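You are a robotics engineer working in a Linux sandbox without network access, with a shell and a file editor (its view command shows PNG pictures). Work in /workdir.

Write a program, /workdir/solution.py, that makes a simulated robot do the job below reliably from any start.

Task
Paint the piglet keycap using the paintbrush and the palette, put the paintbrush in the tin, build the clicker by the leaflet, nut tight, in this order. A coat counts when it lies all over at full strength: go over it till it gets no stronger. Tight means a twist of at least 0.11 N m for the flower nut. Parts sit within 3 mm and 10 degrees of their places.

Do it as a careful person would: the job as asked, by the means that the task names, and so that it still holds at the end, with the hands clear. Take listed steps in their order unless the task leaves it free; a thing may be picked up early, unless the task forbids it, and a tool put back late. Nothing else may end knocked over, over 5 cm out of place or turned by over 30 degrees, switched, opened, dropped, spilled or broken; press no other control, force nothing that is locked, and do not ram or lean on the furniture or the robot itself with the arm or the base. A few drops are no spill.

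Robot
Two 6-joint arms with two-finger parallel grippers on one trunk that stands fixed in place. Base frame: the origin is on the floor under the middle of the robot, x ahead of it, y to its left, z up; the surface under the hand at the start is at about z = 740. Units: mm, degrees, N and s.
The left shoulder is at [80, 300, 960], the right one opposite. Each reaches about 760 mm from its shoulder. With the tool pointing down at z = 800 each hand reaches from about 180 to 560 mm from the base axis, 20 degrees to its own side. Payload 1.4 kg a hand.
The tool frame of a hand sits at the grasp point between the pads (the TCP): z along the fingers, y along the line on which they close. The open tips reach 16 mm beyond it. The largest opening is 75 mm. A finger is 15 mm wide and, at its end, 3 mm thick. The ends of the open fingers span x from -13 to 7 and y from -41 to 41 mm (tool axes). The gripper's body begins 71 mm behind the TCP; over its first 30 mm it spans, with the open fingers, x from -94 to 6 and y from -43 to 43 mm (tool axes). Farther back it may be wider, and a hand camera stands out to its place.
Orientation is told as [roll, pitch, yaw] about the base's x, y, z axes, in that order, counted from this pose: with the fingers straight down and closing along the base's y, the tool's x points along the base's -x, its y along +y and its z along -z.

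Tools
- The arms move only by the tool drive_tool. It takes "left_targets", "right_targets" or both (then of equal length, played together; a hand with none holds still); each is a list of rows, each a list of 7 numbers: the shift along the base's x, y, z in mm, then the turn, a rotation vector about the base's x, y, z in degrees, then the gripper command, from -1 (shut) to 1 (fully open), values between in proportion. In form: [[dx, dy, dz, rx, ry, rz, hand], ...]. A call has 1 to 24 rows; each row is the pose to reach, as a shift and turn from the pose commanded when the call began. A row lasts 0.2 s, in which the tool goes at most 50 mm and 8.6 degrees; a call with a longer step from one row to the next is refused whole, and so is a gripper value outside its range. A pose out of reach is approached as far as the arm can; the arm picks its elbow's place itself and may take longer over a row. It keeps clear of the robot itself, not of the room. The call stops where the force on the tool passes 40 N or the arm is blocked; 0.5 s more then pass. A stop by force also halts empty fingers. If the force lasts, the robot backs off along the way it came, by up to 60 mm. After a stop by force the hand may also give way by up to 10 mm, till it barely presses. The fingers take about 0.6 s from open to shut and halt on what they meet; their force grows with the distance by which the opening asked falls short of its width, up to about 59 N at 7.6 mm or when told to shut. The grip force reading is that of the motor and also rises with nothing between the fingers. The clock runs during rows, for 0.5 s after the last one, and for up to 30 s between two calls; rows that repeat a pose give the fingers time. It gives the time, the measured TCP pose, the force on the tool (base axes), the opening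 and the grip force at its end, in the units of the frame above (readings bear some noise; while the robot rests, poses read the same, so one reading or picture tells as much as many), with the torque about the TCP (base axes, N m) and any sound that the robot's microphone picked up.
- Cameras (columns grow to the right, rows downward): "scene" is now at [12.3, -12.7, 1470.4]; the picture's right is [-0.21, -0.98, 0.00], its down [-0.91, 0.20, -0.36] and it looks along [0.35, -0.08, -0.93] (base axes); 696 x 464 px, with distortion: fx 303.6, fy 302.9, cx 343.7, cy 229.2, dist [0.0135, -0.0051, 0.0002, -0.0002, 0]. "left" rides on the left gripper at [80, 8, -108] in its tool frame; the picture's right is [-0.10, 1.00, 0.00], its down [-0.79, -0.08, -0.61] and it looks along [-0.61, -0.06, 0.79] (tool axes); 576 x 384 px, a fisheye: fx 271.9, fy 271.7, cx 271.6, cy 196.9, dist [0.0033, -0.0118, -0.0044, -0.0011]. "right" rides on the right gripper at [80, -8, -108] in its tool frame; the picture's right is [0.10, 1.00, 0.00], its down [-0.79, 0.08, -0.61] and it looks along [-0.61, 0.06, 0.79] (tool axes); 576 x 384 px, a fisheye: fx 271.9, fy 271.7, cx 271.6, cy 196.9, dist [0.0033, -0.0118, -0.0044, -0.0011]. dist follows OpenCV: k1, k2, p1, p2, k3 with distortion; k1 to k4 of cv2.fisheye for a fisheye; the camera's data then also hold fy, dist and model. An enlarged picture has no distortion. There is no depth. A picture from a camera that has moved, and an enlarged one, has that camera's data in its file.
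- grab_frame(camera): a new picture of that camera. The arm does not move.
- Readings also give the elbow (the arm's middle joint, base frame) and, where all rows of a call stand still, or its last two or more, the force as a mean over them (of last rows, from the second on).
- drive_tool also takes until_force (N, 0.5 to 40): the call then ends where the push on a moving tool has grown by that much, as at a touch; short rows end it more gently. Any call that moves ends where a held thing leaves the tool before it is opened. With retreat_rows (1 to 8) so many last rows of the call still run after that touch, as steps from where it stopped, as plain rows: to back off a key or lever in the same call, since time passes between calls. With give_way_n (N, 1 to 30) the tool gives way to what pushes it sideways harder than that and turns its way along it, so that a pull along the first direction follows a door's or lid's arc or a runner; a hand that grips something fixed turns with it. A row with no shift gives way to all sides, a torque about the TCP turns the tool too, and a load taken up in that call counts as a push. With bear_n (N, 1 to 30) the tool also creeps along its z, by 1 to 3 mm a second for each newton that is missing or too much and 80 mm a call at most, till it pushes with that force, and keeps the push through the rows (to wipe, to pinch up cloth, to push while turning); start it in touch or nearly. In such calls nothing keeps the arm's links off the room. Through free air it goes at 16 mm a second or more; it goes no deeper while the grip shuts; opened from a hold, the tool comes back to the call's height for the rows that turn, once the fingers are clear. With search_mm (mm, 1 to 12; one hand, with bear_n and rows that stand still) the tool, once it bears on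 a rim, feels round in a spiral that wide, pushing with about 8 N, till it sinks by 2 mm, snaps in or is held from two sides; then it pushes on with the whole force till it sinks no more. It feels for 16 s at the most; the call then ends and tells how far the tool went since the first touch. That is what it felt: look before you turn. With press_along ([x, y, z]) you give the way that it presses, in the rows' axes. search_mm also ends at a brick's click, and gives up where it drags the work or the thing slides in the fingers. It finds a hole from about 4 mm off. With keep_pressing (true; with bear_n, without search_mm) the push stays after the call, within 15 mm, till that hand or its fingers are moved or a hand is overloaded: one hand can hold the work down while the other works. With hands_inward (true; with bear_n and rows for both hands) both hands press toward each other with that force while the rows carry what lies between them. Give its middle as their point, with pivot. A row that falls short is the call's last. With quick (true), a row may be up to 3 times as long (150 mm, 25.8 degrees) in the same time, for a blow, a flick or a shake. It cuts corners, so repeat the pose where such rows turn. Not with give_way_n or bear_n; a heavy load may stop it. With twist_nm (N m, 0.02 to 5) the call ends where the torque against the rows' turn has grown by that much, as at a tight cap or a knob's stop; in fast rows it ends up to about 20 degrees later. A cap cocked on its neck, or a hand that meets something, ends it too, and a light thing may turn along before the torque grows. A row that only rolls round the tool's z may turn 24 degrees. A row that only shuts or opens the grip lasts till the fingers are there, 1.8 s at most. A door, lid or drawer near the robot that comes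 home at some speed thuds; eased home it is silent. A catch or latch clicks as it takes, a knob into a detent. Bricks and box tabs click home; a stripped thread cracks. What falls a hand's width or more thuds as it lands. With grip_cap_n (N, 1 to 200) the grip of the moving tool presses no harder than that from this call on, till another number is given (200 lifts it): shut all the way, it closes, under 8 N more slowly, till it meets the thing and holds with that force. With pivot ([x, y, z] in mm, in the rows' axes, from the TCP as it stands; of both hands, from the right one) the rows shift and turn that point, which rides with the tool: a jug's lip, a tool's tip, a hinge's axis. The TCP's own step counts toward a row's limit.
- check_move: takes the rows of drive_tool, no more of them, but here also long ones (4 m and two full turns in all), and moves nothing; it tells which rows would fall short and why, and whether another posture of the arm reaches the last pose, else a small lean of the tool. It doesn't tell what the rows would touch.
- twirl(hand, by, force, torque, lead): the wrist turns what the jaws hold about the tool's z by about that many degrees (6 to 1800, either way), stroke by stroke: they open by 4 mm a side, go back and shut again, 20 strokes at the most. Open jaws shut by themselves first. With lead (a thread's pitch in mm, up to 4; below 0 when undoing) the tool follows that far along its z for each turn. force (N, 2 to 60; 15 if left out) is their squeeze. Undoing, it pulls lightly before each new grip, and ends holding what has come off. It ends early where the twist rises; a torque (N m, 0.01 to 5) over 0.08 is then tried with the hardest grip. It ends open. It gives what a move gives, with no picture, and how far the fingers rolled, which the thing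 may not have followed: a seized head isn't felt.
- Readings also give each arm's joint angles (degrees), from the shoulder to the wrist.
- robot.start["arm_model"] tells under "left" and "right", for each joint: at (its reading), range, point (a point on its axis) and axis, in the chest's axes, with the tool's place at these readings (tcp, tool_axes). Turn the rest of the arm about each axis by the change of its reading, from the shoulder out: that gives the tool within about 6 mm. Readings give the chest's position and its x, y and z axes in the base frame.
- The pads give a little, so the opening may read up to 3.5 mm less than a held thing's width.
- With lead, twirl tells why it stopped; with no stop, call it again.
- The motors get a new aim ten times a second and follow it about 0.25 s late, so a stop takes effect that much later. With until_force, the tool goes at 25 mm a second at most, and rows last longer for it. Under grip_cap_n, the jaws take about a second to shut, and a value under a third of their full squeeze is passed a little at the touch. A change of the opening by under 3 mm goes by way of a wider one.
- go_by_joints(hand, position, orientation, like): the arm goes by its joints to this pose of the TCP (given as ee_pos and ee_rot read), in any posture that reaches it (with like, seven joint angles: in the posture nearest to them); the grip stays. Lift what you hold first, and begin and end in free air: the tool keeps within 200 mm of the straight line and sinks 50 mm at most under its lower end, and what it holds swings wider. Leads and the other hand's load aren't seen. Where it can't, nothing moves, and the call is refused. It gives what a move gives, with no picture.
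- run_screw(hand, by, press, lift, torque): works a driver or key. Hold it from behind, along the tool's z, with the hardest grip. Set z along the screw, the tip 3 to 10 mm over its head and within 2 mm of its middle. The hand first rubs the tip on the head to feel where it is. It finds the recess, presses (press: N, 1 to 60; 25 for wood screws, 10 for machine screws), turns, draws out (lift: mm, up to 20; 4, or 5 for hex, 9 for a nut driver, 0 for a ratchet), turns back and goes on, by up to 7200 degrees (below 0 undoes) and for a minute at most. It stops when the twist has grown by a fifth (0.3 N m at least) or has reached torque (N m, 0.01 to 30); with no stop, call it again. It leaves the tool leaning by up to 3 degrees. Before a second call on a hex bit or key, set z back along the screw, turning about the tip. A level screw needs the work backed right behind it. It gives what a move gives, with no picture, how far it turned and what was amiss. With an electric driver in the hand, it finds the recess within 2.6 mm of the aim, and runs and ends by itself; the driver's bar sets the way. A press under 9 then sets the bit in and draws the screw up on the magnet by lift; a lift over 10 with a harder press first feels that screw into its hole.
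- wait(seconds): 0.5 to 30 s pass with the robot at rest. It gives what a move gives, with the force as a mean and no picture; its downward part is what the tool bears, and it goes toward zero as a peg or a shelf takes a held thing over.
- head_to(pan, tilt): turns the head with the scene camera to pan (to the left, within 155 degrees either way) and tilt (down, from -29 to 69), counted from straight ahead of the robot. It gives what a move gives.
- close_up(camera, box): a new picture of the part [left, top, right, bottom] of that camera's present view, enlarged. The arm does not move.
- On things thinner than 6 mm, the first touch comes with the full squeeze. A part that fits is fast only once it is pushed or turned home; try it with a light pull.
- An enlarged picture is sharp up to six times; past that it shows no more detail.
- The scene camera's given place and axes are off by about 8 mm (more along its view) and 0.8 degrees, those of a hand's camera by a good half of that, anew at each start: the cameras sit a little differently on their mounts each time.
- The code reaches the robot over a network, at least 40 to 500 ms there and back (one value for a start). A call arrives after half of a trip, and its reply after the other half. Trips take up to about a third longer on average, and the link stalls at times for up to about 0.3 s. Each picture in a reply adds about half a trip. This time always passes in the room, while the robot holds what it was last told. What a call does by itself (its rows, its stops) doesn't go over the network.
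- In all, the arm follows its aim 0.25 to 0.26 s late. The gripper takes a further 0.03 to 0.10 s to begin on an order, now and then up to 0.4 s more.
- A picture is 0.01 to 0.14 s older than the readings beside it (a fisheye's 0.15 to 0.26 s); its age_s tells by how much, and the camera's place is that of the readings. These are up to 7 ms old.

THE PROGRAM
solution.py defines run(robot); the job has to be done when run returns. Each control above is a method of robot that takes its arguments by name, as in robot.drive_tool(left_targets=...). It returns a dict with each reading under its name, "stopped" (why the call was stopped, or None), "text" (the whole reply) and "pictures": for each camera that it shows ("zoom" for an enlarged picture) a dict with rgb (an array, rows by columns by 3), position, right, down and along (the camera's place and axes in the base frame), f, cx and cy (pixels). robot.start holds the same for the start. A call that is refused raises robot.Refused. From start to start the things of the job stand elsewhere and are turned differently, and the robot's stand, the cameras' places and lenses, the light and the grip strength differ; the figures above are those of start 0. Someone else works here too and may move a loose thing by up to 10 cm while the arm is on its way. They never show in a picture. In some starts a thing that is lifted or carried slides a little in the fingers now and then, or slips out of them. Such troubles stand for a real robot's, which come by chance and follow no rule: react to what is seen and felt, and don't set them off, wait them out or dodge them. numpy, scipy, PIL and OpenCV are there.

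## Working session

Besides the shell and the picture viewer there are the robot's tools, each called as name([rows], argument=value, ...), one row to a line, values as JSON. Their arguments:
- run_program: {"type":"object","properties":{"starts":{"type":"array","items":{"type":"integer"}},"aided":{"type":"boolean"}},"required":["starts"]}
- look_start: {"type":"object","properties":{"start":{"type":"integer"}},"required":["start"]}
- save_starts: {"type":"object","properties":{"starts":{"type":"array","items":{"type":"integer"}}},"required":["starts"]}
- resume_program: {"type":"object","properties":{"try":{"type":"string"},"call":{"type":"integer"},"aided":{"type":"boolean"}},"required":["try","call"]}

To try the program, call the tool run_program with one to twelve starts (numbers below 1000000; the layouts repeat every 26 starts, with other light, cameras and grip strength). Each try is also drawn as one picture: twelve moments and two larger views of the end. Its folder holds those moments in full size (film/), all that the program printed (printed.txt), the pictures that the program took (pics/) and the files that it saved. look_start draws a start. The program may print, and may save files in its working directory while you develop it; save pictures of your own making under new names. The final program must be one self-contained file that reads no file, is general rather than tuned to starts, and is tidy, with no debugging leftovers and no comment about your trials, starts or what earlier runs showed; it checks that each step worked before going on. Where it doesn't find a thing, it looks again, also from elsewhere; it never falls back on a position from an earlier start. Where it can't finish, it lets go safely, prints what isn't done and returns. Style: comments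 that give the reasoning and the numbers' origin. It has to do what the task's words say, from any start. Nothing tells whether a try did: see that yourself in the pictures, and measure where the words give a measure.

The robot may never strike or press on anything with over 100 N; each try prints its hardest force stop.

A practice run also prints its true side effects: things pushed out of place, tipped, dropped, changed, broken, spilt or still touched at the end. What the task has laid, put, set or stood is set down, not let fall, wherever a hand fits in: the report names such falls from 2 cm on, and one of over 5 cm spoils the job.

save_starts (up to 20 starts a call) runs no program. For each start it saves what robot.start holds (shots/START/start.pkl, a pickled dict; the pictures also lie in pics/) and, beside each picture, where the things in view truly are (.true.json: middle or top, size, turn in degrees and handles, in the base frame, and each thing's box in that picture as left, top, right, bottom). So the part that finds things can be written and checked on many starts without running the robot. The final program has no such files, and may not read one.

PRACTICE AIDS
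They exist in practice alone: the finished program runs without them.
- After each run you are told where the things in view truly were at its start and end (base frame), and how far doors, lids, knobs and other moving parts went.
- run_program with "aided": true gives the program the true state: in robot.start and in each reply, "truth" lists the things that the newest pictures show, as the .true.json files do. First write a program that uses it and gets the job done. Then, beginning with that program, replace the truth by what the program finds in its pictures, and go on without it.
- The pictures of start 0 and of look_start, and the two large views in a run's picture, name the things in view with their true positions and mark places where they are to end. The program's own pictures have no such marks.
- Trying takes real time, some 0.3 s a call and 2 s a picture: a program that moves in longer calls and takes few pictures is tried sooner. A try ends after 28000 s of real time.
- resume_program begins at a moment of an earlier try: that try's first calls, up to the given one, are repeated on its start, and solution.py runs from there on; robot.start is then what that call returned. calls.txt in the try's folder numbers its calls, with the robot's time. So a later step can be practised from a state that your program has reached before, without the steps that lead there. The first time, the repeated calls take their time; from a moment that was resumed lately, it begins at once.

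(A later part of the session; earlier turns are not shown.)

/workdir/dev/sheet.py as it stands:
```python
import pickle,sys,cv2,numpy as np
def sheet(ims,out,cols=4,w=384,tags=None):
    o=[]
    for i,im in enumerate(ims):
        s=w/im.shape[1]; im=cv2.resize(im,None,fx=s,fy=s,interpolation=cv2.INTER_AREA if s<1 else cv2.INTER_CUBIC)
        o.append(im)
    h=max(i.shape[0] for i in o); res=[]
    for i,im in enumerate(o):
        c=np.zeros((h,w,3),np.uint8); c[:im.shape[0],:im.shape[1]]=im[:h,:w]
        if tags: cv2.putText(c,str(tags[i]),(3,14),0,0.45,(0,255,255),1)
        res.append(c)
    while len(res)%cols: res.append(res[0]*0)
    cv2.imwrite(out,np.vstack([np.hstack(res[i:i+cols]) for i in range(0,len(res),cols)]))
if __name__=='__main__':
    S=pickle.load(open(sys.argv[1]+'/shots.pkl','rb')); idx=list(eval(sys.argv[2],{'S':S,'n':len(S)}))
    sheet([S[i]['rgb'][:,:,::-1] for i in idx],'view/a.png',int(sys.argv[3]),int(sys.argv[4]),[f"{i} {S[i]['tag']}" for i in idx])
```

```bash
cd /workdir; cat dev/lib.py; cat dev/e4.py
```

```text
import numpy as np, cv2, pickle, time
from scipy.spatial.transform import Rotation as Rot
R0=np.diag([-1.,1,-1])
def rotv(v): return Rot.from_rotvec(np.radians(v)).as_matrix()
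def vec(R): return np.degrees(Rot.from_matrix(R).as_rotvec())
def rpy(a): return Rot.from_euler('xyz',a,degrees=True).as_matrix()@R0
def pose(R,p):
    T=np.eye(4);T[:3,:3]=R;T[:3,3]=p;return T
def inv(T): return pose(T[:3,:3].T,-T[:3,:3].T@T[:3,3])
def campose(p):
    R=np.array([p['right'],p['down'],p['along']],float).T
    u,_,v=np.linalg.svd(R); return pose(u@v,p['position'])
def proj(p,X):
    X=np.asarray(X,float); m=p.get('model'); f=p['f']; fy=p.get('fy',f)
    x,y=X[...,0]/X[...,2],X[...,1]/X[...,2]
    if m=='fisheye':
        r=np.hypot(X[...,0],X[...,1])+1e-9; t=np.arctan2(r,X[...,2]); k=p['dist']; t2=t*t
        s=t*(1+t2*(k[0]+t2*(k[1]+t2*(k[2]+t2*k[3]))))/r; x,y=X[...,0]*s,X[...,1]*s
    elif m=='radial':
        k=p['dist']; r2=x*x+y*y; s=1+r2*(k[0]+r2*(k[1]+r2*k[4]))
        x,y=x*s+2*k[2]*x*y+k[3]*(r2+2*x*x),y*s+k[2]*(r2+2*y*y)+2*k[3]*x*y
    return np.stack([f*x+p['cx']-.5,fy*y+p['cy']-.5],-1)
def tf(T,X): return np.asarray(X,float)@T[:3,:3].T+T[:3,3]
class Dev:
    def __init__(s,robot):
        s.robot=robot; s.r=robot.start; s.log=[]; s.out=open('log.txt','w'); s.shots=[]
        s.grip={'left':1.,'right':1.}; s.truth={}; s.note(robot.start)
    def note(s,r):
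        for t in r.get('truth',[]) or []:
            if 'centre' in t: s.truth[t['name']]=t
    def p(s,*a): print(*a,file=s.out,flush=True)
    def call(s,name,**k):
        r=getattr(s.robot,name)(**k); s.note(r)
        if 'clock' in r: s.r=r
        s.log.append((name,k,{a:b for a,b in r.items() if a!='pictures'}))
        return r
    def T(s,h): return pose(rpy(s.r[h+'_ee_rot']),s.r[h+'_ee_pos'])
    def shift(s,h,d,hold=0,step=30,astep=7,**k):
        d=np.array(d,float)
        n=int(max(1,np.ceil(max(np.linalg.norm(d[:3])/step,np.linalg.norm(d[3:])/astep))))
        if n+hold>24:
            s.shift(h,d/2,0,step,astep,**k); return s.shift(h,d/2,hold,step,astep,**k)
        rows=[list(d*(i+1)/n)+[s.grip[h]] for i in range(n)]+[list(d)+[s.grip[h]]]*hold
        return s.call('drive_tool',**{h+'_targets':[[float(x) for x in r] for r in rows]},**k)
    def goto(s,h,T,it=1,hold=1,**k):
        for i in range(it):
            C=s.T(h); r=s.shift(h,np.r_[T[:3,3]-C[:3,3],vec(T[:3,:3]@C[:3,:3].T)],hold,**k)
        return r
    def width(s,h,w,**k):
        s.grip[h]=float(np.clip(w/37.5-1,-1,1)); return s.shift(h,[0]*6,**k)
    def shot(s,cam,tag,box=None):
        r=s.call('close_up',camera=cam,box=[float(b) for b in box]) if box is not None else s.call('grab_frame',camera=cam)
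        p=dict(list(r['pictures'].values())[0]); p['tag']=tag; p['cam']=cam; p['box']=box
        p['read']={a:b for a,b in s.r.items() if a not in('pictures','text')}; p['truth']=dict(s.truth)
        s.shots.append(p); return p
    def save(s):
        pickle.dump(s.log,open('log.pkl','wb')); pickle.dump(s.shots,open('shots.pkl','wb'))
    def st(s,h):
        r=s.r; return f"t{r['clock']} p{r[h+'_ee_pos']} r{r[h+'_ee_rot']} F{r[h+'_force']} w{r[h+'_grip_width']} ff{r[h+'_finger_force']} {r['stopped']}"
SIDE={'left':1.,'right':-1.}
def rx(a): a=np.radians(a);c,s=np.cos(a),np.sin(a);return np.array([[1,0,0],[0,c,-s],[0,s,c]])
def ry(a): a=np.radians(a);c,s=np.cos(a),np.sin(a);return np.array([[c,0,s],[0,1,0],[-s,0,c]])
def rz(a): a=np.radians(a);c,s=np.cos(a),np.sin(a);return np.array([[c,-s,0],[s,c,0],[0,0,1]])
UP,FORE,BEND,DROP,TCPW=264.,252.24,13.76,74.3,np.array([44.,0,166.])
def canon(h,j): s=SIDE[h]; return np.array([-s*j[0],j[1],j[3],j[4],s*(j[5]-90),s*j[6]])
def fk(h,q):
    A=rz(q[0]); ez=np.array([0,0,1.]); P=np.array([60,300*SIDE[h],960.])+A@[20,0,0]
    P=P+A@ry(q[1])@ez*UP+A@ry(q[1]+q[2]-BEND)@ez*FORE; B=A@ry(q[1]+q[2]+q[3]-180); P=P-B@ez*DROP
    R=B@rx(q[4])@rz(q[5])@R0; return pose(R,P+R@TCPW)
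def ik(h,T):
    R=T[:3,:3]; W=T[:3,3]-R@TCPW-[60,300*SIDE[h],960]; q1=np.degrees(np.arctan2(W[1],W[0]))
    M=rz(-q1)@R@R0; p=np.degrees(np.arctan2(M[0,2],M[2,2])); q5=np.degrees(np.arcsin(-M[1,2])); q6=np.degrees(np.arctan2(M[1,0],M[1,1]))
    r=np.hypot(W[0],W[1])-20+DROP*np.sin(np.radians(p)); z=W[2]+DROP*np.cos(np.radians(p)); D=np.hypot(r,z)
    c=(D*D-UP**2-FORE**2)/(2*UP*FORE)
    if abs(c)>1: return None
    e=np.arccos(c); q2=np.degrees(np.arctan2(r,z)-np.arctan2(FORE*np.sin(e),UP+FORE*np.cos(e))); q3=np.degrees(e)+BEND
    return np.array([q1,q2,q3,p+180-q2-q3,q5,q6])
def okq(q,m=3): return q is not None and abs(q[3])<88-m and abs(q[4])<88-m and abs(q[5])<118-m and q[2]>30 and q[2]<175-m
CAL25={'left':np.array([-0.19,0.69,0.42,-1.3,0.14,-1.95]),'right':np.array([0.14,1.24,-0.41,0.95,-2.02,0.79])}
def true25(d,h): return fk(h,ik(h,d.T(h))+CAL25[h])
def go25(d,h,G,it=1,hold=2,**k):
    q0=ik(h,d.T(h)); q1=ik(h,G)-CAL25[h]; m=int(np.ceil(abs(q1-q0).max()/30))
    for i in range(m-1): d.goto(h,fk(h,q0+(q1-q0)*(i+1)/m),hold=0)
    return d.goto(h,fk(h,q1),it,hold,**k)
def zoom(d,cam,X,half,tag):
    p=d.shot(cam,tag+' f'); u=proj(p,tf(inv(campose(p)),X)); return d.shot(cam,tag,[max(0,u[0]-half),max(0,u[1]-half),u[0]+half,u[1]+half])
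def run(robot):
    d=Dev(robot)
    try: body(d)
    finally: d.save()
def body(d):
    h='right'; T=d.truth; b=T['paintbrush']; a=b['yaw']+90; dirn=rz(a)@[1,0,0]; th=28
    R=rz(a-180)@ry(th)@R0; P=np.array(b['centre'])+dirn*12-R[:,2]*7+rz(a)@[0,5,0]
    d.width(h,30); go25(d,h,pose(R,P+[0,0,70])); go25(d,h,pose(R,P+[0,0,25]),2); go25(d,h,pose(R,P),3); d.p(d.st(h))
    d.width(h,0,hold=3); d.p(d.st(h)); G=true25(d,h); tip=np.array([75,0,47.])
    d.shift(h,[0,0,70,0,0,0],2)
    def at(X,R): return pose(R,np.array(X)-R@tip)
    def tipnow():
        d.shot(h,'t f'); b=d.truth['paintbrush']; t=np.radians(b['tilt']); v=rz(b['yaw']+90)@[np.sin(t),0,np.cos(t)]
        X=np.array(b['centre'])+v*97; X[2]=b['foot_top_z'][0]; return X
    def servo(X,it=3):
        for i in range(it): d.shift(h,np.r_[np.array(X)-tipnow(),0,0,0],2)
    pal=T['palette']; pool=np.r_[pal['centre'][:2],0]+rz(pal['yaw'])@[-31,0,0]; pig=np.r_[T['piglet keycap']['centre'][:2],0]
    R1=rz(-70)@ry(-22)@R0; R2=rz(50)@ry(-15)@rz(-90)@ry(-22)@R0
    def dip():
        go25(d,h,at(pool+[0,0,810],R1)); go25(d,h,at(pool+[0,0,765],R1),2); servo(pool+[0,0,755])
        for k in range(6):
            d.shift(h,[0,0,-2.5,0,0,0],2); d.p('dip',np.round(tipnow()),d.truth['paintbrush']['tilt'],d.st(h))
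        zoom(d,h,tf(d.T(h),tip),60,'dip')
        d.shift(h,[6,0,0,0,0,0]); d.shift(h,[-6,0,0,0,0,0])
        d.shift(h,[0,0,70,0,0,0],2); zoom(d,h,tf(d.T(h),tip),60,'dipped')
    dip()
    go25(d,h,at(pig+[0,0,810],R2)); A=rz(T['piglet keycap']['yaw'])
    for k,(y,f) in enumerate([(-9,3),(0,4),(9,5)]):
        go25(d,h,at(pig+A@[-9,y,768],R2),1); servo(pig+A@[-9,y,759])
        for k in range(f):
            d.shift(h,[0,0,-2,0,0,0],2); d.p('down',np.round(A.T@(tipnow()-pig)),d.truth['paintbrush']['tilt'],d.st(h))
        d.shift(h,np.r_[A@[20,0,0],0,0,0],step=3); d.p('stroke',np.round(A.T@(tipnow()-pig)),d.st(h)); zoom(d,h,tf(d.T(h),tip),60,'stroke'); d.p(d.truth['piglet keycap'])
        d.shift(h,[0,0,20,0,0,0],2); zoom(d,h,pig+[0,0,754],60,'after')
```

```bash
cd /workdir; cat dev/fit0.py; cat dev/t6.py; cat dev/tab.py; python3 dev/tab.py
```

```text
import sys; sys.path.insert(0,'/workdir/dev')
from lib import *
from scipy.ndimage import gaussian_filter1d
def rrect(a,b,r,z,cx=0,cy=0,n=5):
    t=np.linspace(0,np.pi/2,n); o=[]
    for k,(sx,sy) in enumerate([(1,1),(-1,1),(-1,-1),(1,-1)]):
        o.append(np.c_[cx+sx*(a/2-r)+r*np.cos(t+k*np.pi/2),cy+sy*(b/2-r)+r*np.sin(t+k*np.pi/2),np.full(n,z)])
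    return np.vstack(o)
def block(a,b,r,z0,z1,ft=0,fb=0,cx=0,cy=0,n=5):
    o=[]
    for t in np.linspace(0,np.pi/2,3):
        for f,z,s in((fb,z0,1),(ft,z1,-1)):
            d=f*(1-np.cos(t)); o.append(rrect(a-2*d,b-2*d,max(r-d,.01),z+s*f*(1-np.sin(t)),cx,cy,n))
    return np.vstack(o)
def unproj(p,u):
    u=np.asarray(u,float); x=(u[...,0]+.5-p['cx'])/p['f']; y=(u[...,1]+.5-p['cy'])/p.get('fy',p['f']); m=p.get('model')
    if m=='fisheye':
        r=np.hypot(x,y)+1e-9; t=r.copy(); k=p['dist']
        for _ in range(12): t2=t*t; t=r/(1+t2*(k[0]+t2*(k[1]+t2*(k[2]+t2*k[3]))))
        return np.stack([x/r*np.sin(t),y/r*np.sin(t),np.cos(t)],-1)
    if m=='radial':
        k=p['dist'];a,b=x,y
        for _ in range(6): r2=a*a+b*b; s=1+r2*(k[0]+r2*k[1]); a,b=x/s,y/s
        x,y=a,b
    v=np.stack([x,y,np.ones_like(x)],-1); return v/np.linalg.norm(v,axis=-1,keepdims=True)
# parts: dict(V, w, loop(bool), occ(bool))
def samples(p,T,parts,sp):
    H=[];out=[]
    c=tf(T,np.mean([q['V'].mean(0) for q in parts],0)); c/=np.linalg.norm(c)
    e1=np.cross([0,1,0],c);e1/=np.linalg.norm(e1);B=np.array([e1,np.cross(c,e1),c])
    flat=lambda X:(lambda Y:Y[:,:2]/np.maximum(Y[:,2:],5)*1000)(X@B.T)
    for q in parts:
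        f=flat(tf(T,q['V'])).astype(np.float32)
        idx=np.arange(len(f)) if q.get('loop') else cv2.convexHull(f,returnPoints=False)[:,0]
        if cv2.contourArea(f[idx],True)<0: idx=idx[::-1]
        H.append((idx,f[idx]))
    for k,q in enumerate(parts):
        if q['w'] is None: continue
        idx=H[k][0]; j=np.roll(idx,-1); V=tf(T,q['V']); L=np.linalg.norm(proj(p,V[j])-proj(p,V[idx]),axis=1); L=np.minimum(L,3000)
        cum=np.r_[0,np.cumsum(L)]; s=np.arange(sp/2,cum[-1],min(sp,cum[-1]/8)); e=np.searchsorted(cum,s)-1; a=(s-cum[e])/L[e]
        i0,i1=idx[e],j[e]; X=V[i0]*(1-a[:,None])+V[i1]*a[:,None]; u=proj(p,X); dv=V[i1]-V[i0]; dv/=np.linalg.norm(dv,axis=1,keepdims=True)
        t=proj(p,X+dv*0.05)-u; t/=np.linalg.norm(t,axis=1,keepdims=True)+1e-12; n=np.c_[t[:,1],-t[:,0]]
        ok=np.ones(len(s),bool); F=flat(X)
        for m in range(k+1,len(parts)):
            if parts[m].get('occ',True):
                P=H[m][1]; D=np.roll(P,-1,0)-P; D/=np.linalg.norm(D,axis=1,keepdims=True)+1e-9
                dist=(D[None,:,0]*(F[:,None,1]-P[None,:,1])-D[None,:,1]*(F[:,None,0]-P[None,:,0])).min(1)
                ok&=dist<-2500/p['f']
        out.append(np.c_[np.full(len(s),k),i0,i1,a,u,n][ok])
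    return np.vstack(out)
def search(p,S,parts,L,img=None):
    img=p['rgb'].astype(np.float32) if img is None else img; h,w=img.shape[:2]
    S=S[(S[:,4]>3)&(S[:,4]<w-4)&(S[:,5]>3)&(S[:,5]<h-4)]
    d=np.arange(-L-3,L+3.01,0.5); u=S[:,None,4:6]+d[None,:,None]*S[:,None,6:8]; t=np.c_[-S[:,7],S[:,6]][:,None]
    pr=sum(cv2.remap(img,(u+k*t).astype(np.float32),None,cv2.INTER_LINEAR,borderMode=cv2.BORDER_REPLICATE) for k in(-1,0,1))/3
    W=np.array([parts[int(k)]['w'] for k in S[:,0]],float); g=-gaussian_filter1d((pr*W[:,None]).sum(2),2.0,axis=1,order=1,mode='nearest')*2
    sc=g[:,6:-6]*np.exp(-0.5*(d[6:-6]/(L*1.0))**2); i=sc.argmax(1)+6; r=np.arange(len(S)); a,b,c=g[r,i-1],g[r,i],g[r,i+1]
    off=d[i]+0.5*np.clip(0.5*(a-c)/np.minimum(a-2*b+c,-1e-6),-1,1); ok=(b>2)&(b>=a)&(b>=c)
    return S[ok],S[ok,4:6]+off[ok,None]*S[ok,6:8],b[ok]
def pts(S,parts):
    X=np.zeros((len(S),3))
    for k in np.unique(S[:,0]).astype(int):
        m=S[:,0]==k;V=parts[k]['V'];a=S[m,3:4];X[m]=V[S[m,1].astype(int)]*(1-a)+V[S[m,2].astype(int)]*a
    return X
def dpose(x): return pose(rotv(x[3:]),x[:3])
def fit(p,T,parts,Ls=(16,10,6,4,3,2,2),sp=4,prior=(10,10,10,3,3,5)):
    for L in Ls:
        S,E,b=search(p,samples(p,T,parts,sp),parts,L); X=pts(S,parts)
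        for _ in range(3):
            f=lambda x:((proj(p,tf(T@dpose(x),X))-E)*S[:,6:8]).sum(1)
            r=f(np.zeros(6)); J=np.array([(f(e*.01)-r)/.01 for e in np.eye(6)]).T
            s=max(0.3,1.5*np.median(abs(r))); w=1/(1+(r/s)**2)/s**2
            T=T@dpose(-np.linalg.solve(J.T@(J*w[:,None])+np.diag(30/np.array(prior,float)**2),J.T@(w*r)))
    return T,S,E,r
def draw(p,T,parts,sc=1):
    im=cv2.resize(p['rgb'][:,:,::-1],None,fx=sc,fy=sc,interpolation=cv2.INTER_CUBIC)
    for u in samples(p,T,parts,3)[:,4:6]:
        if abs(u).max()<5000: cv2.circle(im,(int(((u[0]+.5)*sc-.5)*16),int(((u[1]+.5)*sc-.5)*16)),8,(255,0,255),-1,cv2.LINE_AA,4)
    return im
def tpose(t): return pose(rotv([0,0,t['yaw']]),t['centre'][:2]+[740])
BASE=dict(L=215,W=48,r=10,H=16,ft=2,fb=1,hw=15.6,hh=26,hr=.8,sa=6.6,sb=5.6,sh=38,x0=-78,stx=85,sd=6,sz0=25,sz1=37)
def base_parts(d):
    P=[dict(V=block(d['L'],d['W'],d['r'],0,d['H'],d['ft'],d['fb']),w=(0,1,-1))]
    for k in range(4): P.append(dict(V=block(d['hw'],d['hw'],d['hr'],d['H'],d['hh'],d['hr'],0,cx=d['x0']+38*k,n=3),w=(0,-1,0)))
    for k in range(4): P.append(dict(V=block(d['sa'],d['sb'],.5,d['hh'],d['sh'],.5,0,cx=d['x0']+38*k,n=3),w=(1,-.7,0)))
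    P.append(dict(V=block(d['sd'],d['sd'],d['sd']/2-.01,d['sz0'],d['sz1'],1.5,0,cx=d['stx']),w=(1,-1,0.3)))
    return P
COVER=dict(L=211,W=44,r=9,H=9,ft=.8,hw=17,x0=-78,stx=85,sd=7.5,pitch=38)
def cover_parts(d):
    P=[dict(V=block(d['L'],d['W'],d['r'],0,d['H'],d['ft'],0),w=(.5,.5,-1))]
    for k in range(4): P.append(dict(V=rrect(d['hw'],d['hw'],.05,d['H'],d['x0']+d['pitch']*k,0,2),w=(-.6,-.6,.4),occ=False))
    P.append(dict(V=rrect(d['sd'],d['sd'],d['sd']/2-.01,d['H'],d['stx'],0,6),w=(-.6,-.6,.4),occ=False))
    return P
def fitdims(views,mk,d,free,its=4,verbose=True):
    d=dict(d)
    for it in range(its):
        A=np.eye(len(free))*3.;B=np.zeros(len(free));parts=mk(d);rs=[]
        for v in views:
            p=v[0]; T,S,E,r=fit(p,v[1],parts,(5,3,2,2) if it<3 else (2,2)); v[1]=T; X=pts(S,parts)
            f=lambda x,X:((proj(p,tf(T@dpose(x),X))-E)*S[:,6:8]).sum(1)
            r=f(np.zeros(6),X); J=np.array([(f(e*.01,X)-r)/.01 for e in np.eye(6)]).T
            K=np.array([(f(np.zeros(6),pts(S,mk({**d,k:d[k]+.01})))-r)/.01 for k in free]).T
            s=max(0.3,1.5*np.median(abs(r))); w=1/(1+(r/s)**2)/s**2; rs.append(np.median(abs(r)))
            JJ=J.T@(J*w[:,None])+np.eye(6)*.1; JK=J.T@(K*w[:,None])
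            A+=K.T@(K*w[:,None])-JK.T@np.linalg.solve(JJ,JK); B+=K.T@(w*r)-JK.T@np.linalg.solve(JJ,J.T@(w*r))
        for k,x in zip(free,-np.linalg.solve(A,B)): d[k]+=float(np.clip(x,-1.5,1.5))
    if verbose: print({k:round(v,2) for k,v in d.items()},np.round(rs,2))
    return d
def rectify(p,T,x0,x1,y0,y1,z,res):
    """top view: columns = x, rows = -y, T object in camera"""
    X,Y=np.meshgrid(np.arange(x0,x1,res),np.arange(y1,y0,-res)); u=proj(p,tf(T,np.stack([X,Y,np.full_like(X,z)],-1))).astype(np.float32)
    return cv2.remap(p['rgb'],u,None,cv2.INTER_CUBIC)
def grid(im,x0,y1,res,step):
    im=im[:,:,::-1].copy(); o=im.copy()
    for x in np.arange(np.ceil(x0/step)*step,x0+im.shape[1]*res,step):
        c=int(round((x-x0)/res)); cv2.line(o,(c,0),(c,9999),(0,255,255),1); cv2.putText(im,f'{x:.0f}',(c+1,10),0,.35,(0,255,255))
    for y in np.arange(np.floor(y1/step)*step,y1-im.shape[0]*res,-step):
        c=int(round((y1-y)/res)); cv2.line(o,(0,c),(9999,c),(0,255,255),1); cv2.putText(im,f'{y:.0f}',(0,c-1),0,.35,(0,255,255))
    return cv2.addWeighted(im,.75,o,.25,0)
def multistart(p,T,parts,step=6,n=2,Ls=(40,30,20,12,8,4,3),sp=8,yaws=(0,),prior=(10,10,10,1.5,1.5,5)):
    best=None
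    for a in yaws:
      for dx,dy in sorted([(i*step,j*step) for i in range(-n,n+1) for j in range(-n,n+1)],key=lambda v:np.hypot(*v)):
        try: T1,s,E,r=fit(p,T@dpose(np.array([dx,dy,0,0,0,a*1.])),parts,Ls,sp,prior); q=(abs(r)<1).sum()/len(samples(p,T1,parts,sp))
        except Exception: continue
        if best is None or q>best[0]: best=(q,T1)
        if q>.75: return best
    return best
from fit0 import *
from sheet import sheet
S=pickle.load(open('runs/007_start25/shots.pkl','rb')); V,d0=pickle.load(open('dev/caps.pkl','rb'))
CAL={'left':(np.array([-0.19,0.69,0.42,-1.3,0.14,-1.95]),np.array([-0.47,3.13,10.59,0.32,-0.06,0.04])),'right':(np.array([0.14,1.24,-0.41,0.95,-2.02,0.79]),np.array([-1.76,1.92,-6.97,0.4,-0.01,0.04]))}
def cam(p):
    h=p['cam'];r=p['read'];T=pose(rpy(r[h+'_ee_rot']),r[h+'_ee_pos']); return fk(h,ik(h,T)+CAL[h][0])@inv(T)@campose(p)@dpose(CAL[h][1])
def dome(x,y,a,b,ang,c,z0):
    t=np.linspace(0,2*np.pi,16,endpoint=False); o=np.vstack([np.c_[a*np.cos(e)*np.cos(t),b*np.cos(e)*np.sin(t),np.full(16,c*np.sin(e))] for e in(0,.4,.8,1.2)])
    return o@rz(ang).T+[x,y,z0]
DK=(-1/3,-1/3,-1/3);RD=(0,-.5,-.5);OR=(0,0,-1)
F={'piglet':[(6,1,1.15,1.35,0,.8,DK),(0,-4,4.2,3.2,0,1.5,RD),(0,9,2.8,1.7,0,.8,RD)],
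'panda':[(8.3,1,4.3,3.3,-35,.8,DK),(0,-2.5,2,1.4,0,.8,DK),(3,8,1.2,1.2,0,.8,DK),(0,8.5,1.2,1.6,0,.8,DK)],
'cow':[(10,6.8,4.4,3,40,1,DK),(4.6,.4,1.2,1.4,0,.8,DK)],
'hen':[(4,8.4,2.4,3.7,-15,1.5,RD),(0,9.2,2.2,4,0,1.5,RD),(5.5,-1,1.4,1.6,0,.8,DK),(1.2,-8,1.2,2.1,0,.8,RD),(0,-3.4,2.9,2.3,0,1.5,OR)]}
ims=[]
if __name__=='__main__':
  for n in F:
    d=dict(d0,H=13.9,fb=0.0); free=[]
    for i,f in enumerate(F[n]):
        for k,v in zip('xyabgc',f):
            d[k+str(i)]=v/10 if k=='g' else v
            if v!=0: free.append(k+str(i))
    def mk(d):
        P=[dict(V=block(d['W'],d['W'],d['r'],0,d['H'],d['ft'],d['fb']),w=(1,0,-.6))]
        for i,f in enumerate(F[n]):
            x,y,a,b,g,c=[d[k+str(i)] for k in 'xyabgc']
            for s in ([1,-1] if f[0] else [1]): P.append(dict(V=dome(s*x,y,a,b,s*g*10,c,d['H']),w=f[6]))
        return P
    d=fitdims(V[n],mk,d,free+['ft','r','H'],8,False); print(n,[tuple(round(d[k+str(i)]*(10 if k=='g' else 1),2) for k in 'xyabgc') for i in range(len(F[n]))],[round(d[k],2) for k in('ft','r','H')])
    print('  z',[round((cam(p)@T)[2,3],1) for p,T in V[n]]); ims.append(draw(*V[n][2],mk(d)))
  BASE.update(L=215,W=48,r=10,H=16,ft=2,fb=1.5,hw=15.6,hh=26,hr=1,sa=6.5,sb=6.5,sh=38,sz0=24.5,sz1=35.7)
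  for p in S:
    if p['tag'] in('piglet keycap f','panda keycap f'):
        q,T=multistart(p,inv(cam(p))@tpose(p['truth']['clicker base']),base_parts(BASE),5,0,(8,5,3,2),4); print('base',round(q,2),np.round(tf(cam(p)@T,[0,-60,0]),1),np.round(vec((cam(p)@T)[:3,:3]@rz(169)),1))
  NUT=dict(R=12.3,A=1.2,B=0,H=14,hole=3,ph=0)
  def nut(d):
    t=np.linspace(0,2*np.pi,40,endpoint=False); r=d['R']+d['A']*np.cos(5*t)+d['B']*np.cos(10*t); o=np.c_[r*np.cos(t),r*np.sin(t)]
    return [dict(V=np.vstack([np.c_[o,np.full(40,z)] for z in(0,d['H'])]),w=(1,-.5,-.3)),dict(V=rrect(2*d['hole'],2*d['hole'],d['hole']-.01,d['H']),w=(-1,-.5,-.5))]
  W=[[p,multistart(p,inv(cam(p))@tpose(p['truth']['flower nut']),nut(NUT),3,1,yaws=(0,18,36,54),prior=(10,10,10,.3,.3,10))[1]] for p in S if p['tag']=='flower nut']
  d=fitdims(W,nut,NUT,['A','B','hole','R'],6); print([np.round(np.r_[(cam(p)@T)[:3,3],vec((cam(p)@T)[:3,:3])],1) for p,T in W]); ims+=[draw(*W[2],nut(d)),grid(np.mean([rectify(p,T,-16,16,-16,16,d['H'],.075) for p,T in W],0).astype(np.uint8),-16,16,.075,4)]
  W=[[p,multistart(p,inv(cam(p))@tpose(p['truth']['clicker cover']),cover_parts(COVER),4,1,(20,12,8,4,3))[1]] for p in S if p['tag']=='clicker cover']
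  d=fitdims(W,cover_parts,COVER,[k for k in COVER if k!='pitch'],8); print([np.round(np.r_[(cam(p)@T)[:3,3],vec((cam(p)@T)[:3,:3])],1) for p,T in W]); ims+=[draw(*W[k],cover_parts(d)) for k in(0,2)]
  sheet(ims,'view/a.png',4,427)
  ims=[]
  for n,a,b,z,dy in[('palette',70,42,10,0),('paintbrush',110,25,22,90),('tin',135,42,18,0)]:
    for p in [p for p in S if p['tag']==n][0:4:3]:
        t=p['truth'][n]; T=inv(cam(p))@pose(rz(t['yaw']+dy),t['centre'][:2]+[740]); ims.append(grid(rectify(p,T,-a,a,-b,b,z,a/400),-a,b,a/400,10))
  cv2.imwrite('view/b.png',np.vstack([np.hstack([ims[i][:,:800],ims[i+1][:,:800]]) for i in(0,2,4)]))
import json,pickle
names=['clicker base','clicker cover','flower nut','piglet keycap','hen keycap','cow keycap','panda keycap','paintbrush','brush rest','palette','tin','leaflet']
for s in range(32):
    T={}
    for c in ['scene','left','right']:
        for t in json.load(open(f'shots/{s}/pics/000_{c}.true.json'))['things']:
            if 'centre' in t: T.setdefault(t['name'],t)
    d=pickle.load(open(f'shots/{s}/start.pkl','rb'))
    print(s,d['head pan, tilt'],d['left_ee_pos'],d['right_ee_pos'], d['chest position'])
    print('   ',' | '.join(f"{n.split()[0] if 'click' not in n else n.split()[1]} {T[n]['centre'][0]:.0f},{T[n]['centre'][1]:.0f},{T[n]['centre'][2]:.0f} y{T[n]['yaw']:.0f}" for n in T if 'stem' not in n))
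    print('   ',{n:T[n]['size'] for n in T if 'size' in T[n] and n in ['clicker base','clicker cover','flower nut','piglet keycap','paintbrush','palette','tin']})
0 [-12.3, 68.8] [396.7, 300.4, 882.3] [393.7, -300.5, 882.9] [-0.1, -0.2, 960.0]
    paintbrush 310,-308,762 y2 | piglet 246,120,747 y-40 | palette 400,-224,745 y-104 | base 275,-48,759 y-4 | cover 512,285,744 y163 | flower 244,279,747 y67 | hen 354,281,747 y106 | cow 388,50,747 y-85 | panda 209,194,747 y-91 | brush 311,-313,752 y-88 | tin 229,-242,749 y-94 | leaflet 582,-49,873 y-90
    {'paintbrush': [9.0, 9.0, 200.0], 'piglet keycap': [29.0, 29.0, 14.0], 'palette': [126.0, 72.0, 10.0], 'clicker base': [215.0, 48.0, 38.0], 'clicker cover': [211.0, 44.0, 9.0], 'flower nut': [27.0, 27.0, 14.0], 'tin': [250.0, 70.0, 18.0]}
1 [-16.9, 65.2] [397.6, 301.8, 882.9] [397.9, -299.4, 883.1] [-0.1, 0.0, 960.1]
    paintbrush 353,-355,762 y16 | piglet 329,-52,747 y47 | palette 516,-421,745 y-159 | base 305,-182,759 y-162 | cover 481,221,744 y-111 | flower 344,238,747 y-98 | hen 376,126,747 y-151 | cow 449,-48,747 y-8 | panda 364,24,747 y21 | brush 355,-360,752 y-74 | tin 255,-383,749 y-93
    {'paintbrush': [9.0, 9.0, 200.0], 'piglet keycap': [29.0, 29.0, 14.0], 'palette': [126.0, 72.0, 10.0], 'clicker base': [215.0, 48.0, 38.0], 'clicker cover': [211.0, 44.0, 9.0], 'flower nut': [27.0, 27.0, 14.0], 'tin': [250.0, 70.0, 18.0]}
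2 [-14.9, 66.7] [397.6, 300.5, 883.3] [398.0, -302.0, 882.5] [0.1, -0.0, 960.1]
    paintbrush 410,-324,762 y4 | piglet 424,61,747 y139 | palette 499,-232,745 y-78 | base 403,-66,759 y-12 | cover 561,159,744 y-66 | flower 343,375,747 y132 | hen 344,172,747 y43 | cow 460,128,747 y118 | panda 278,217,747 y95 | brush 411,-329,752 y-86 | tin 333,-280,749 y-91
    {'paintbrush': [9.0, 9.0, 200.0], 'piglet keycap': [29.0, 29.0, 14.0], 'palette': [126.0, 72.0, 10.0], 'clicker base': [215.0, 48.0, 38.0], 'clicker cover': [211.0, 44.0, 9.0], 'flower nut': [27.0, 27.0, 14.0], 'tin': [250.0, 70.0, 18.0]}
3 [2.4, 66.5] [397.0, 302.6, 882.8] [397.5, -298.1, 882.3] [-0.1, 0.0, 959.9]
    paintbrush 467,-361,762 y2 | piglet 428,-91,747 y-21 | palette 560,-393,745 y-75 | base 518,-135,759 y-90 | cover 351,198,744 y-86 | flower 577,255,747 y70 | hen 478,66,747 y9 | cow 514,130,747 y158 | panda 423,174,747 y-71 | tin 363,-374,749 y-96 | brush 468,-366,752 y-88
< truncated lines 199-210 >
...,104,747 y125 | panda 315,22,747 y4 | brush 365,-382,752 y-76 | tin 264,-359,749 y-98 | leaflet 623,-138,873 y-91
    {'paintbrush': [9.0, 9.0, 200.0], 'piglet keycap': [29.0, 29.0, 14.0], 'palette': [126.0, 72.0, 10.0], 'clicker base': [215.0, 48.0, 38.0], 'clicker cover': [211.0, 44.0, 9.0], 'flower nut': [27.0, 27.0, 14.0], 'tin': [250.0, 70.0, 18.0]}
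8 [4.9, 63.4] [398.1, 301.6, 882.1] [396.8, -301.8, 882.7] [-0.1, -0.0, 959.9]
    paintbrush 384,-278,762 y-11 | piglet 408,132,747 y-81 | palette 561,-237,745 y-4 | base 432,-40,759 y98 | cover 481,235,744 y-85 | flower 451,440,747 y154 | hen 278,255,747 y-5 | cow 366,274,747 y119 | panda 300,326,747 y-29 | brush 384,-283,752 y-101 | tin 247,-130,749 y87
    {'paintbrush': [9.0, 9.0, 200.0], 'piglet keycap': [29.0, 29.0, 14.0], 'palette': [126.0, 72.0, 10.0], 'clicker base': [215.0, 48.0, 38.0], 'clicker cover': [211.0, 44.0, 9.0], 'flower nut': [27.0, 27.0, 14.0], 'tin': [250.0, 70.0, 18.0]}
9 [-15.4, 62.7] [395.0, 299.4, 883.9] [397.2, -299.6, 882.3] [-0.0, 0.0, 960.0]
    paintbrush 446,-242,762 y19 | piglet 337,102,747 y24 | palette 584,-275,745 y-11 | base 468,15,759 y-90 | cover 539,100,744 y-95 | flower 522,363,747 y-7 | hen 372,206,747 y-176 | cow 460,159,747 y-10 | panda 323,276,747 y-152 | brush 448,-247,752 y-71 | tin 309,-283,749 y-94
    {'paintbrush': [9.0, 9.0, 200.0], 'piglet keycap': [29.0, 29.0, 14.0], 'palette': [126.0, 72.0, 10.0], 'clicker base': [215.0, 48.0, 38.0], 'clicker cover': [211.0, 44.0, 9.0], 'flower nut': [27.0, 27.0, 14.0], 'tin': [250.0, 70.0, 18.0]}
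10 [-25.0, 68.8] [399.7, 300.0, 881.7] [396.8, -302.2, 882.5] [-0.1, -0.0, 960.0]
    paintbrush 415,-327,762 y26 | piglet 336,28,747 y104 | palette 384,-134,745 y-129 | base 211,-26,759 y-91 | cover 502,200,744 y3 | flower 266,150,747 y-80 | hen 383,111,747 y-66 | cow 434,-22,747 y-113 | panda 237,208,747 y-152 | brush 418,-331,752 y-64 | tin 212,-326,749 y95 | leaflet 581,-103,873 y-90
    {'paintbrush': [9.0, 9.0, 200.0], 'piglet keycap': [29.0, 29.0, 14.0], 'palette': [126.0, 72.0, 10.0], 'clicker base': [215.0, 48.0, 38.0], 'clicker cover': [211.0, 44.0, 9.0], 'flower nut': [27.0, 27.0, 14.0], 'tin': [250.0, 70.0, 18.0]}
11 [-8.3, 54.3] [398.8, 300.7, 883.0] [398.0, -302.2, 882.4] [0.2, -0.1, 959.9]
    paintbrush 345,-297,762 y-9 | piglet 443,91,747 y-3 | palette 463,-259,745 y106 | base 404,-76,759 y22 | cover 538,328,744 y77 | flower 346,329,747 y50 | hen 292,158,747 y-126 | cow 419,173,747 y-66 | panda 314,219,747 y-138 | brush 345,-302,752 y-99 | tin 242,-324,749 y-91
    {'paintbrush': [9.0, 9.0, 200.0], 'piglet keycap': [29.0, 29.0, 14.0], 'palette': [126.0, 72.0, 10.0], 'clicker base': [215.0, 48.0, 38.0], 'clicker cover': [211.0, 44.0, 9.0], 'flower nut': [27.0, 27.0, 14.0], 'tin': [250.0, 70.0, 18.0]}
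12 [4.6, 68.8] [399.5, 297.6, 882.5] [397.1, -299.2, 882.7] [0.0, 0.1, 959.9]
    paintbrush 362,-340,762 y0 | piglet 322,31,747 y-24 | palette 444,-270,745 y-82 | base 375,-65,759 y-163 | cover 522,243,744 y-85 | flower 420,315,747 y148 | hen 296,171,747 y63 | cow 450,109,747 y20 | panda 290,278,747 y-7 | brush 363,-345,752 y-90 | tin 278,-325,749 y-89
    {'paintbrush': [9.0, 9.0, 200.0], 'piglet keycap': [29.0, 29.0, 14.0], 'palette': [126.0, 72.0, 10.0], 'clicker base': [215.0, 48.0, 38.0], 'clicker cover': [211.0, 44.0, 9.0], 'flower nut': [27.0, 27.0, 14.0], 'tin': [250.0, 70.0, 18.0]}
13 [-3.8, 59.2] [400.2, 300.6, 891.4] [400.2, -302.0, 882.3] [-0.1, 0.0, 959.9]
    paintbrush 450,-326,762 y-2 | piglet 323,-64,747 y90 | palette 580,-438,745 y-155 | base 504,-63,759 y-65 | cover 438,276,744 y-2 | flower 384,207,747 y-99 | hen 327,196,747 y30 | cow 581,114,747 y165 | panda 322,-2,747 y-95 | brush 450,-331,752 y-92 | tin 307,-325,749 y-95
    {'paintbrush': [9.0, 9.0, 200.0], 'piglet keycap': [29.0, 29.0, 14.0], 'palette': [126.0, 72.0, 10.0], 'clicker base': [215.0, 48.0, 38.0], 'clicker cover': [211.0, 44.0, 9.0], 'flower nut': [27.0, 27.0, 14.0], 'tin': [250.0, 70.0, 18.0]}
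14 [-8.5, 59.5] [399.9, 298.1, 881.7] [400.3, -302.3, 882.3] [0.1, -0.1, 959.8]
    paintbrush 369,-217,762 y-3 | piglet 279,148,747 y-94 | palette 522,-306,745 y14 | base 313,25,759 y25 | cover 426,330,744 y-93 | hen 356,392,747 y101 | cow 376,180,747 y98 | panda 436,174,747 y-98 | brush 369,-222,752 y-93 | tin 282,-212,749 y-91 | leaflet 609,136,873 y-93
    {'paintbrush': [9.0, 9.0, 200.0], 'piglet keycap': [29.0, 29.0, 14.0], 'palette': [126.0, 72.0, 10.0], 'clicker base': [215.0, 48.0, 38.0], 'clicker cover': [211.0, 44.0, 9.0], 'tin': [250.0, 70.0, 18.0]}
15 [-1.1, 57.0] [392.7, 300.5, 888.3] [397.0, -300.2, 882.6] [0.1, -0.1, 959.8]
    paintbrush 462,-240,762 y0 | piglet 531,110,747 y22 | palette 555,-182,745 y71 | base 459,-35,759 y18 | cover 617,365,744 y-79 | flower 389,326,747 y-96 | hen 378,178,747 y-123 | cow 539,184,747 y-157 | panda 322,239,747 y-83 | tin 375,-264,749 y-98 | brush 463,-245,752 y-90
    {'paintbrush': [9.0, 9.0, 200.0], 'piglet keycap': [29.0, 29.0, 14.0], 'palette': [126.0, 72.0, 10.0], 'clicker base': [215.0, 48.0, 38.0], 'clicker cover': [211.0, 44.0, 9.0], 'flower nut': [27.0, 27.0, 14.0], 'tin': [250.0, 70.0, 18.0]}
16 [0.5, 54.5] [396.7, 300.1, 883.1] [397.4, -299.8, 882.4] [0.1, -0.0, 959.9]
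    paintbrush 410,-240,762 y-7 | piglet 395,86,747 y-108 | palette 509,-231,745 y-72 | base 297,21,759 y111 | cover 337,364,744 y-75 | flower 422,360,747 y-48 | hen 497,279,747 y-63 | cow 473,54,747 y148 | panda 400,153,747 y87 | brush 410,-245,752 y-97 | tin 300,-273,749 y-93
    {'paintbrush': [9.0, 9.0, 200.0], 'piglet keycap': [29.0, 29.0, 14.0], 'palette': [126.0, 72.0, 10.0], 'clicker base': [215.0, 48.0, 38.0], 'clicker cover': [211.0, 44.0, 9.0], 'flower nut': [27.0, 27.0, 14.0], 'tin': [250.0, 70.0, 18.0]}
17 [2.4, 62.1] [397.8, 300.9, 883.3] [396.7, -299.4, 882.9] [-0.0, -0.1, 960.0]
    paintbrush 427,-259,762 y-3 | piglet 306,18,747 y-51 | palette 580,-356,745 y-37 | base 450,-11,759 y108 | cover 576,333,744 y-122 | flower 388,238,747 y-5 | hen 276,233,747 y-64 | cow 483,198,747 y21 | panda 360,124,747 y13 | brush 427,-264,752 y-93 | tin 265,-238,749 y-97
    {'paintbrush': [9.0, 9.0, 200.0], 'piglet keycap': [29.0, 29.0, 14.0], 'palette': [126.0, 72.0, 10.0], 'clicker base': [215.0, 48.0, 38.0], 'clicker cover': [211.0, 44.0, 9.0], 'flower nut': [27.0, 27.0, 14.0], 'tin': [250.0, 70.0, 18.0]}
18 [-9.5, 63.4] [397.8, 299.6, 883.3] [397.6, -302.2, 882.4] [-0.2, -0.1, 960.1]
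    paintbrush 357,-230,762 y3 | piglet 372,-70,747 y85 | palette 482,-375,745 y-104 | base 256,-11,759 y87 | cover 504,272,744 y97 | flower 434,256,747 y-5 | hen 394,145,747 y-65 | cow 479,-63,747 y-17 | panda 329,74,747 y-44 | brush 358,-235,752 y-87 | tin 271,-365,749 y-95 | leaflet 626,-70,873 y-87
    {'paintbrush': [9.0, 9.0, 200.0], 'piglet keycap': [29.0, 29.0, 14.0], 'palette': [126.0, 72.0, 10.0], 'clicker base': [215.0, 48.0, 38.0], 'clicker cover': [211.0, 44.0, 9.0], 'flower nut': [27.0, 27.0, 14.0], 'tin': [250.0, 70.0, 18.0]}
19 [-16.3, 56.0] [398.0, 300.4, 883.3] [397.6, -300.1, 882.5] [-0.0, -0.0, 960.0]
    paintbrush 369,-339,762 y6 | piglet 360,98,747 y33 | palette 463,-219,745 y89 | base 443,-14,759 y-87 | cover 524,234,744 y-171 | flower 377,184,747 y144 | hen 268,247,747 y-87 | cow 280,47,747 y-65 | panda 316,159,747 y35 | brush 370,-344,752 y-84 | tin 276,-300,749 y-96 | leaflet 630,-98,873 y-89
    {'paintbrush': [9.0, 9.0, 200.0], 'piglet keycap': [29.0, 29.0, 14.0], 'palette': [126.0, 72.0, 10.0], 'clicker base': [215.0, 48.0, 38.0], 'clicker cover': [211.0, 44.0, 9.0], 'flower nut': [27.0, 27.0, 14.0], 'tin': [250.0, 70.0, 18.0]}
20 [-7.5, 56.3] [399.3, 299.5, 882.9] [393.6, -301.8, 882.7] [-0.1, 0.2, 960.1]
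    paintbrush 361,-269,762 y8 | piglet 291,107,747 y-67 | palette 474,-334,745 y89 | base 345,-36,759 y3 | cover 533,313,744 y174 | flower 249,247,747 y143 | hen 432,190,747 y154 | cow 382,50,747 y-87 | panda 408,135,747 y-72 | brush 362,-274,752 y-82 | tin 282,-215,749 y-89
    {'paintbrush': [9.0, 9.0, 200.0], 'piglet keycap': [29.0, 29.0, 14.0], 'palette': [126.0, 72.0, 10.0], 'clicker base': [215.0, 48.0, 38.0], 'clicker cover': [211.0, 44.0, 9.0], 'flower nut': [27.0, 27.0, 14.0], 'tin': [250.0, 70.0, 18.0]}
21 [-1.7, 55.0] [401.2, 300.0, 882.3] [398.0, -299.3, 882.4] [0.1, -0.1, 960.2]
    paintbrush 552,-197,762 y3 | piglet 424,190,747 y-119 | palette 666,-218,745 y95 | base 425,-6,759 y-10 | cover 556,368,744 y-89 | flower 352,332,747 y135 | hen 559,179,747 y-82 | cow 490,250,747 y50 | panda 447,370,747 y-137 | tin 346,-198,749 y-89 | brush 553,-202,752 y-87
    {'paintbrush': [9.0, 9.0, 200.0], 'piglet keycap': [29.0, 29.0, 14.0], 'palette': [126.0, 72.0, 10.0], 'clicker base': [215.0, 48.0, 38.0], 'clicker cover': [211.0, 44.0, 9.0], 'flower nut': [27.0, 27.0, 14.0], 'tin': [250.0, 70.0, 18.0]}
22 [-10.9, 60.8] [397.7, 299.3, 883.1] [398.3, -301.1, 882.9] [0.0, 0.0, 959.9]
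    paintbrush 434,-300,762 y-1 | piglet 382,51,747 y-93 | palette 515,-276,745 y-97 | base 372,-50,759 y19 | cover 514,164,744 y86 | flower 452,197,747 y-87 | hen 354,224,747 y-170 | cow 524,1,747 y-9 | panda 361,127,747 y-119 | brush 435,-305,752 y-91 | tin 339,-380,749 y-91
    {'paintbrush': [9.0, 9.0, 200.0], 'piglet keycap': [29.0, 29.0, 14.0], 'palette': [126.0, 72.0, 10.0], 'clicker base': [215.0, 48.0, 38.0], 'clicker cover': [211.0, 44.0, 9.0], 'flower nut': [27.0, 27.0, 14.0], 'tin': [250.0, 70.0, 18.0]}
23 [-7.8, 52.4] [397.8, 300.8, 882.7] [397.4, -298.3, 882.0] [-0.0, -0.1, 960.1]
    paintbrush 412,-391,762 y-2 | piglet 360,-69,747 y-110 | palette 501,-342,745 y-103 | base 433,-163,759 y-161 | cover 516,102,744 y-94 | flower 371,156,747 y166 | hen 437,39,747 y116 | cow 453,-53,747 y-25 | panda 290,-63,747 y159 | brush 413,-396,752 y-92 | tin 323,-372,749 y-81
    {'paintbrush': [9.0, 9.0, 200.0], 'piglet keycap': [29.0, 29.0, 14.0], 'palette': [126.0, 72.0, 10.0], 'clicker base': [215.0, 48.0, 38.0], 'clicker cover': [211.0, 44.0, 9.0], 'flower nut': [27.0, 27.0, 14.0], 'tin': [250.0, 70.0, 18.0]}
24 [-7.8, 56.1] [400.3, 301.7, 882.3] [398.0, -298.8, 882.9] [0.1, -0.1, 959.9]
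    paintbrush 456,-296,762 y18 | piglet 518,20,747 y-109 | palette 555,-361,745 y87 | base 418,-126,759 y0 | cover 676,233,744 y-160 | flower 572,336,747 y-76 | hen 451,178,747 y170 | cow 572,-26,747 y168 | panda 402,242,747 y90 | tin 360,-299,749 y-94 | brush 458,-300,752 y-72
    {'paintbrush': [9.0, 9.0, 200.0], 'piglet keycap': [29.0, 29.0, 14.0], 'palette': [126.0, 72.0, 10.0], 'clicker base': [215.0, 48.0, 38.0], 'clicker cover': [211.0, 44.0, 9.0], 'flower nut': [27.0, 27.0, 14.0], 'tin': [250.0, 70.0, 18.0]}
25 [-9.6, 62.2] [397.0, 299.5, 883.0] [398.2, -299.9, 882.2] [0.0, -0.0, 960.0]
    paintbrush 385,-336,762 y28 | piglet 383,106,747 y-23 | palette 410,-93,745 y-26 | base 306,28,759 y-169 | cover 473,226,744 y-80 | flower 343,368,747 y-42 | hen 350,240,747 y10 | cow 361,183,747 y-88 | panda 299,140,747 y128 | brush 387,-340,752 y-62 | tin 267,-255,749 y-94
    {'paintbrush': [9.0, 9.0, 200.0], 'piglet keycap': [29.0, 29.0, 14.0], 'palette': [126.0, 72.0, 10.0], 'clicker base': [215.0, 48.0, 38.0], 'clicker cover': [211.0, 44.0, 9.0], 'flower nut': [27.0, 27.0, 14.0], 'tin': [250.0, 70.0, 18.0]}
26 [4.5, 61.8] [397.0, 299.8, 882.3] [393.7, -300.3, 882.8] [-0.1, -0.1, 960.1]
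    paintbrush 310,-308,762 y2 | piglet 246,120,747 y-40 | palette 400,-224,745 y-104 | base 275,-48,759 y-4 | cover 512,285,744 y163 | flower 244,279,747 y67 | hen 354,281,747 y106 | cow 388,50,747 y-85 | panda 209,194,747 y-91 | brush 311,-313,752 y-88 | tin 229,-242,749 y-94 | leaflet 582,-49,873 y-90
    {'paintbrush': [9.0, 9.0, 200.0], 'piglet keycap': [29.0, 29.0, 14.0], 'palette': [126.0, 72.0, 10.0], 'clicker base': [215.0, 48.0, 38.0], 'clicker cover': [211.0, 44.0, 9.0], 'flower nut': [27.0, 27.0, 14.0], 'tin': [250.0, 70.0, 18.0]}
27 [-15.2, 62.9] [398.1, 298.1, 882.8] [398.1, -299.2, 883.1] [-0.1, 0.2, 959.9]
    paintbrush 353,-355,762 y16 | piglet 329,-52,747 y47 | palette 516,-421,745 y-159 | base 305,-182,759 y-162 | cover 481,221,744 y-111 | flower 344,238,747 y-98 | hen 376,126,747 y-151 | cow 449,-48,747 y-8 | panda 364,24,747 y21 | brush 355,-360,752 y-74 | tin 255,-383,749 y-93
    {'paintbrush': [9.0, 9.0, 200.0], 'piglet keycap': [29.0, 29.0, 14.0], 'palette': [126.0, 72.0, 10.0], 'clicker base': [215.0, 48.0, 38.0], 'clicker cover': [211.0, 44.0, 9.0], 'flower nut': [27.0, 27.0, 14.0], 'tin': [250.0, 70.0, 18.0]}
28 [1.3, 60.7] [397.3, 301.9, 883.2] [398.3, -300.1, 882.7] [-0.2, -0.1, 960.1]
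    paintbrush 410,-324,762 y4 | piglet 424,61,747 y139 | palette 499,-232,745 y-78 | base 403,-66,759 y-12 | cover 561,159,744 y-66 | flower 343,375,747 y132 | hen 344,172,747 y43 | cow 460,128,747 y118 | panda 278,217,747 y95 | brush 411,-329,752 y-86 | tin 333,-280,749 y-91
    {'paintbrush': [9.0, 9.0, 200.0], 'piglet keycap': [29.0, 29.0, 14.0], 'palette': [126.0, 72.0, 10.0], 'clicker base': [215.0, 48.0, 38.0], 'clicker cover': [211.0, 44.0, 9.0], 'flower nut': [27.0, 27.0, 14.0], 'tin': [250.0, 70.0, 18.0]}
29 [-12.4, 58.1] [397.0, 300.6, 882.3] [397.9, -299.4, 882.5] [-0.0, 0.0, 959.8]
    paintbrush 467,-361,762 y2 | piglet 428,-91,747 y-21 | palette 560,-393,745 y-75 | base 518,-135,759 y-90 | cover 351,198,744 y-86 | flower 577,255,747 y70 | hen 478,66,747 y9 | cow 514,130,747 y158 | panda 423,174,747 y-71 | tin 363,-374,749 y-96 | brush 468,-366,752 y-88
    {'paintbrush': [9.0, 9.0, 200.0], 'piglet keycap': [29.0, 29.0, 14.0], 'palette': [126.0, 72.0, 10.0], 'clicker base': [215.0, 48.0, 38.0], 'clicker cover': [211.0, 44.0, 9.0], 'flower nut': [27.0, 27.0, 14.0], 'tin': [250.0, 70.0, 18.0]}
30 [-1.3, 68.8] [399.4, 300.7, 882.2] [397.2, -298.9, 882.4] [-0.0, 0.0, 960.0]
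    paintbrush 314,-168,762 y1 | piglet 324,124,747 y-7 | palette 475,-348,745 y-119 | base 387,115,759 y91 | cover 494,345,744 y-45 | flower 294,281,747 y-115 | hen 259,354,747 y-61 | cow 258,155,747 y86 | panda 301,225,747 y153 | brush 315,-173,752 y-89 | tin 209,-276,749 y-94
    {'paintbrush': [9.0, 9.0, 200.0], 'piglet keycap': [29.0, 29.0, 14.0], 'palette': [126.0, 72.0, 10.0], 'clicker base': [215.0, 48.0, 38.0], 'clicker cover': [211.0, 44.0, 9.0], 'flower nut': [27.0, 27.0, 14.0], 'tin': [250.0, 70.0, 18.0]}
31 [-2.6, 61.9] [397.4, 300.2, 880.5] [397.0, -302.1, 882.3] [0.1, -0.0, 960.0]
    paintbrush 372,-278,762 y0 | piglet 279,-13,747 y9 | palette 459,-279,745 y-91 | base 469,-83,759 y89 | cover 524,248,744 y-110 | flower 327,358,747 y71 | hen 303,181,747 y-12 | cow 423,168,747 y-74 | panda 298,127,747 y141 | brush 372,-283,752 y-90 | tin 281,-339,749 y-91
    {'paintbrush': [9.0, 9.0, 200.0], 'piglet keycap': [29.0, 29.0, 14.0], 'palette': [126.0, 72.0, 10.0], 'clicker base': [215.0, 48.0, 38.0], 'clicker cover': [211.0, 44.0, 9.0], 'flower nut': [27.0, 27.0, 14.0], 'tin': [250.0, 70.0, 18.0]}
```

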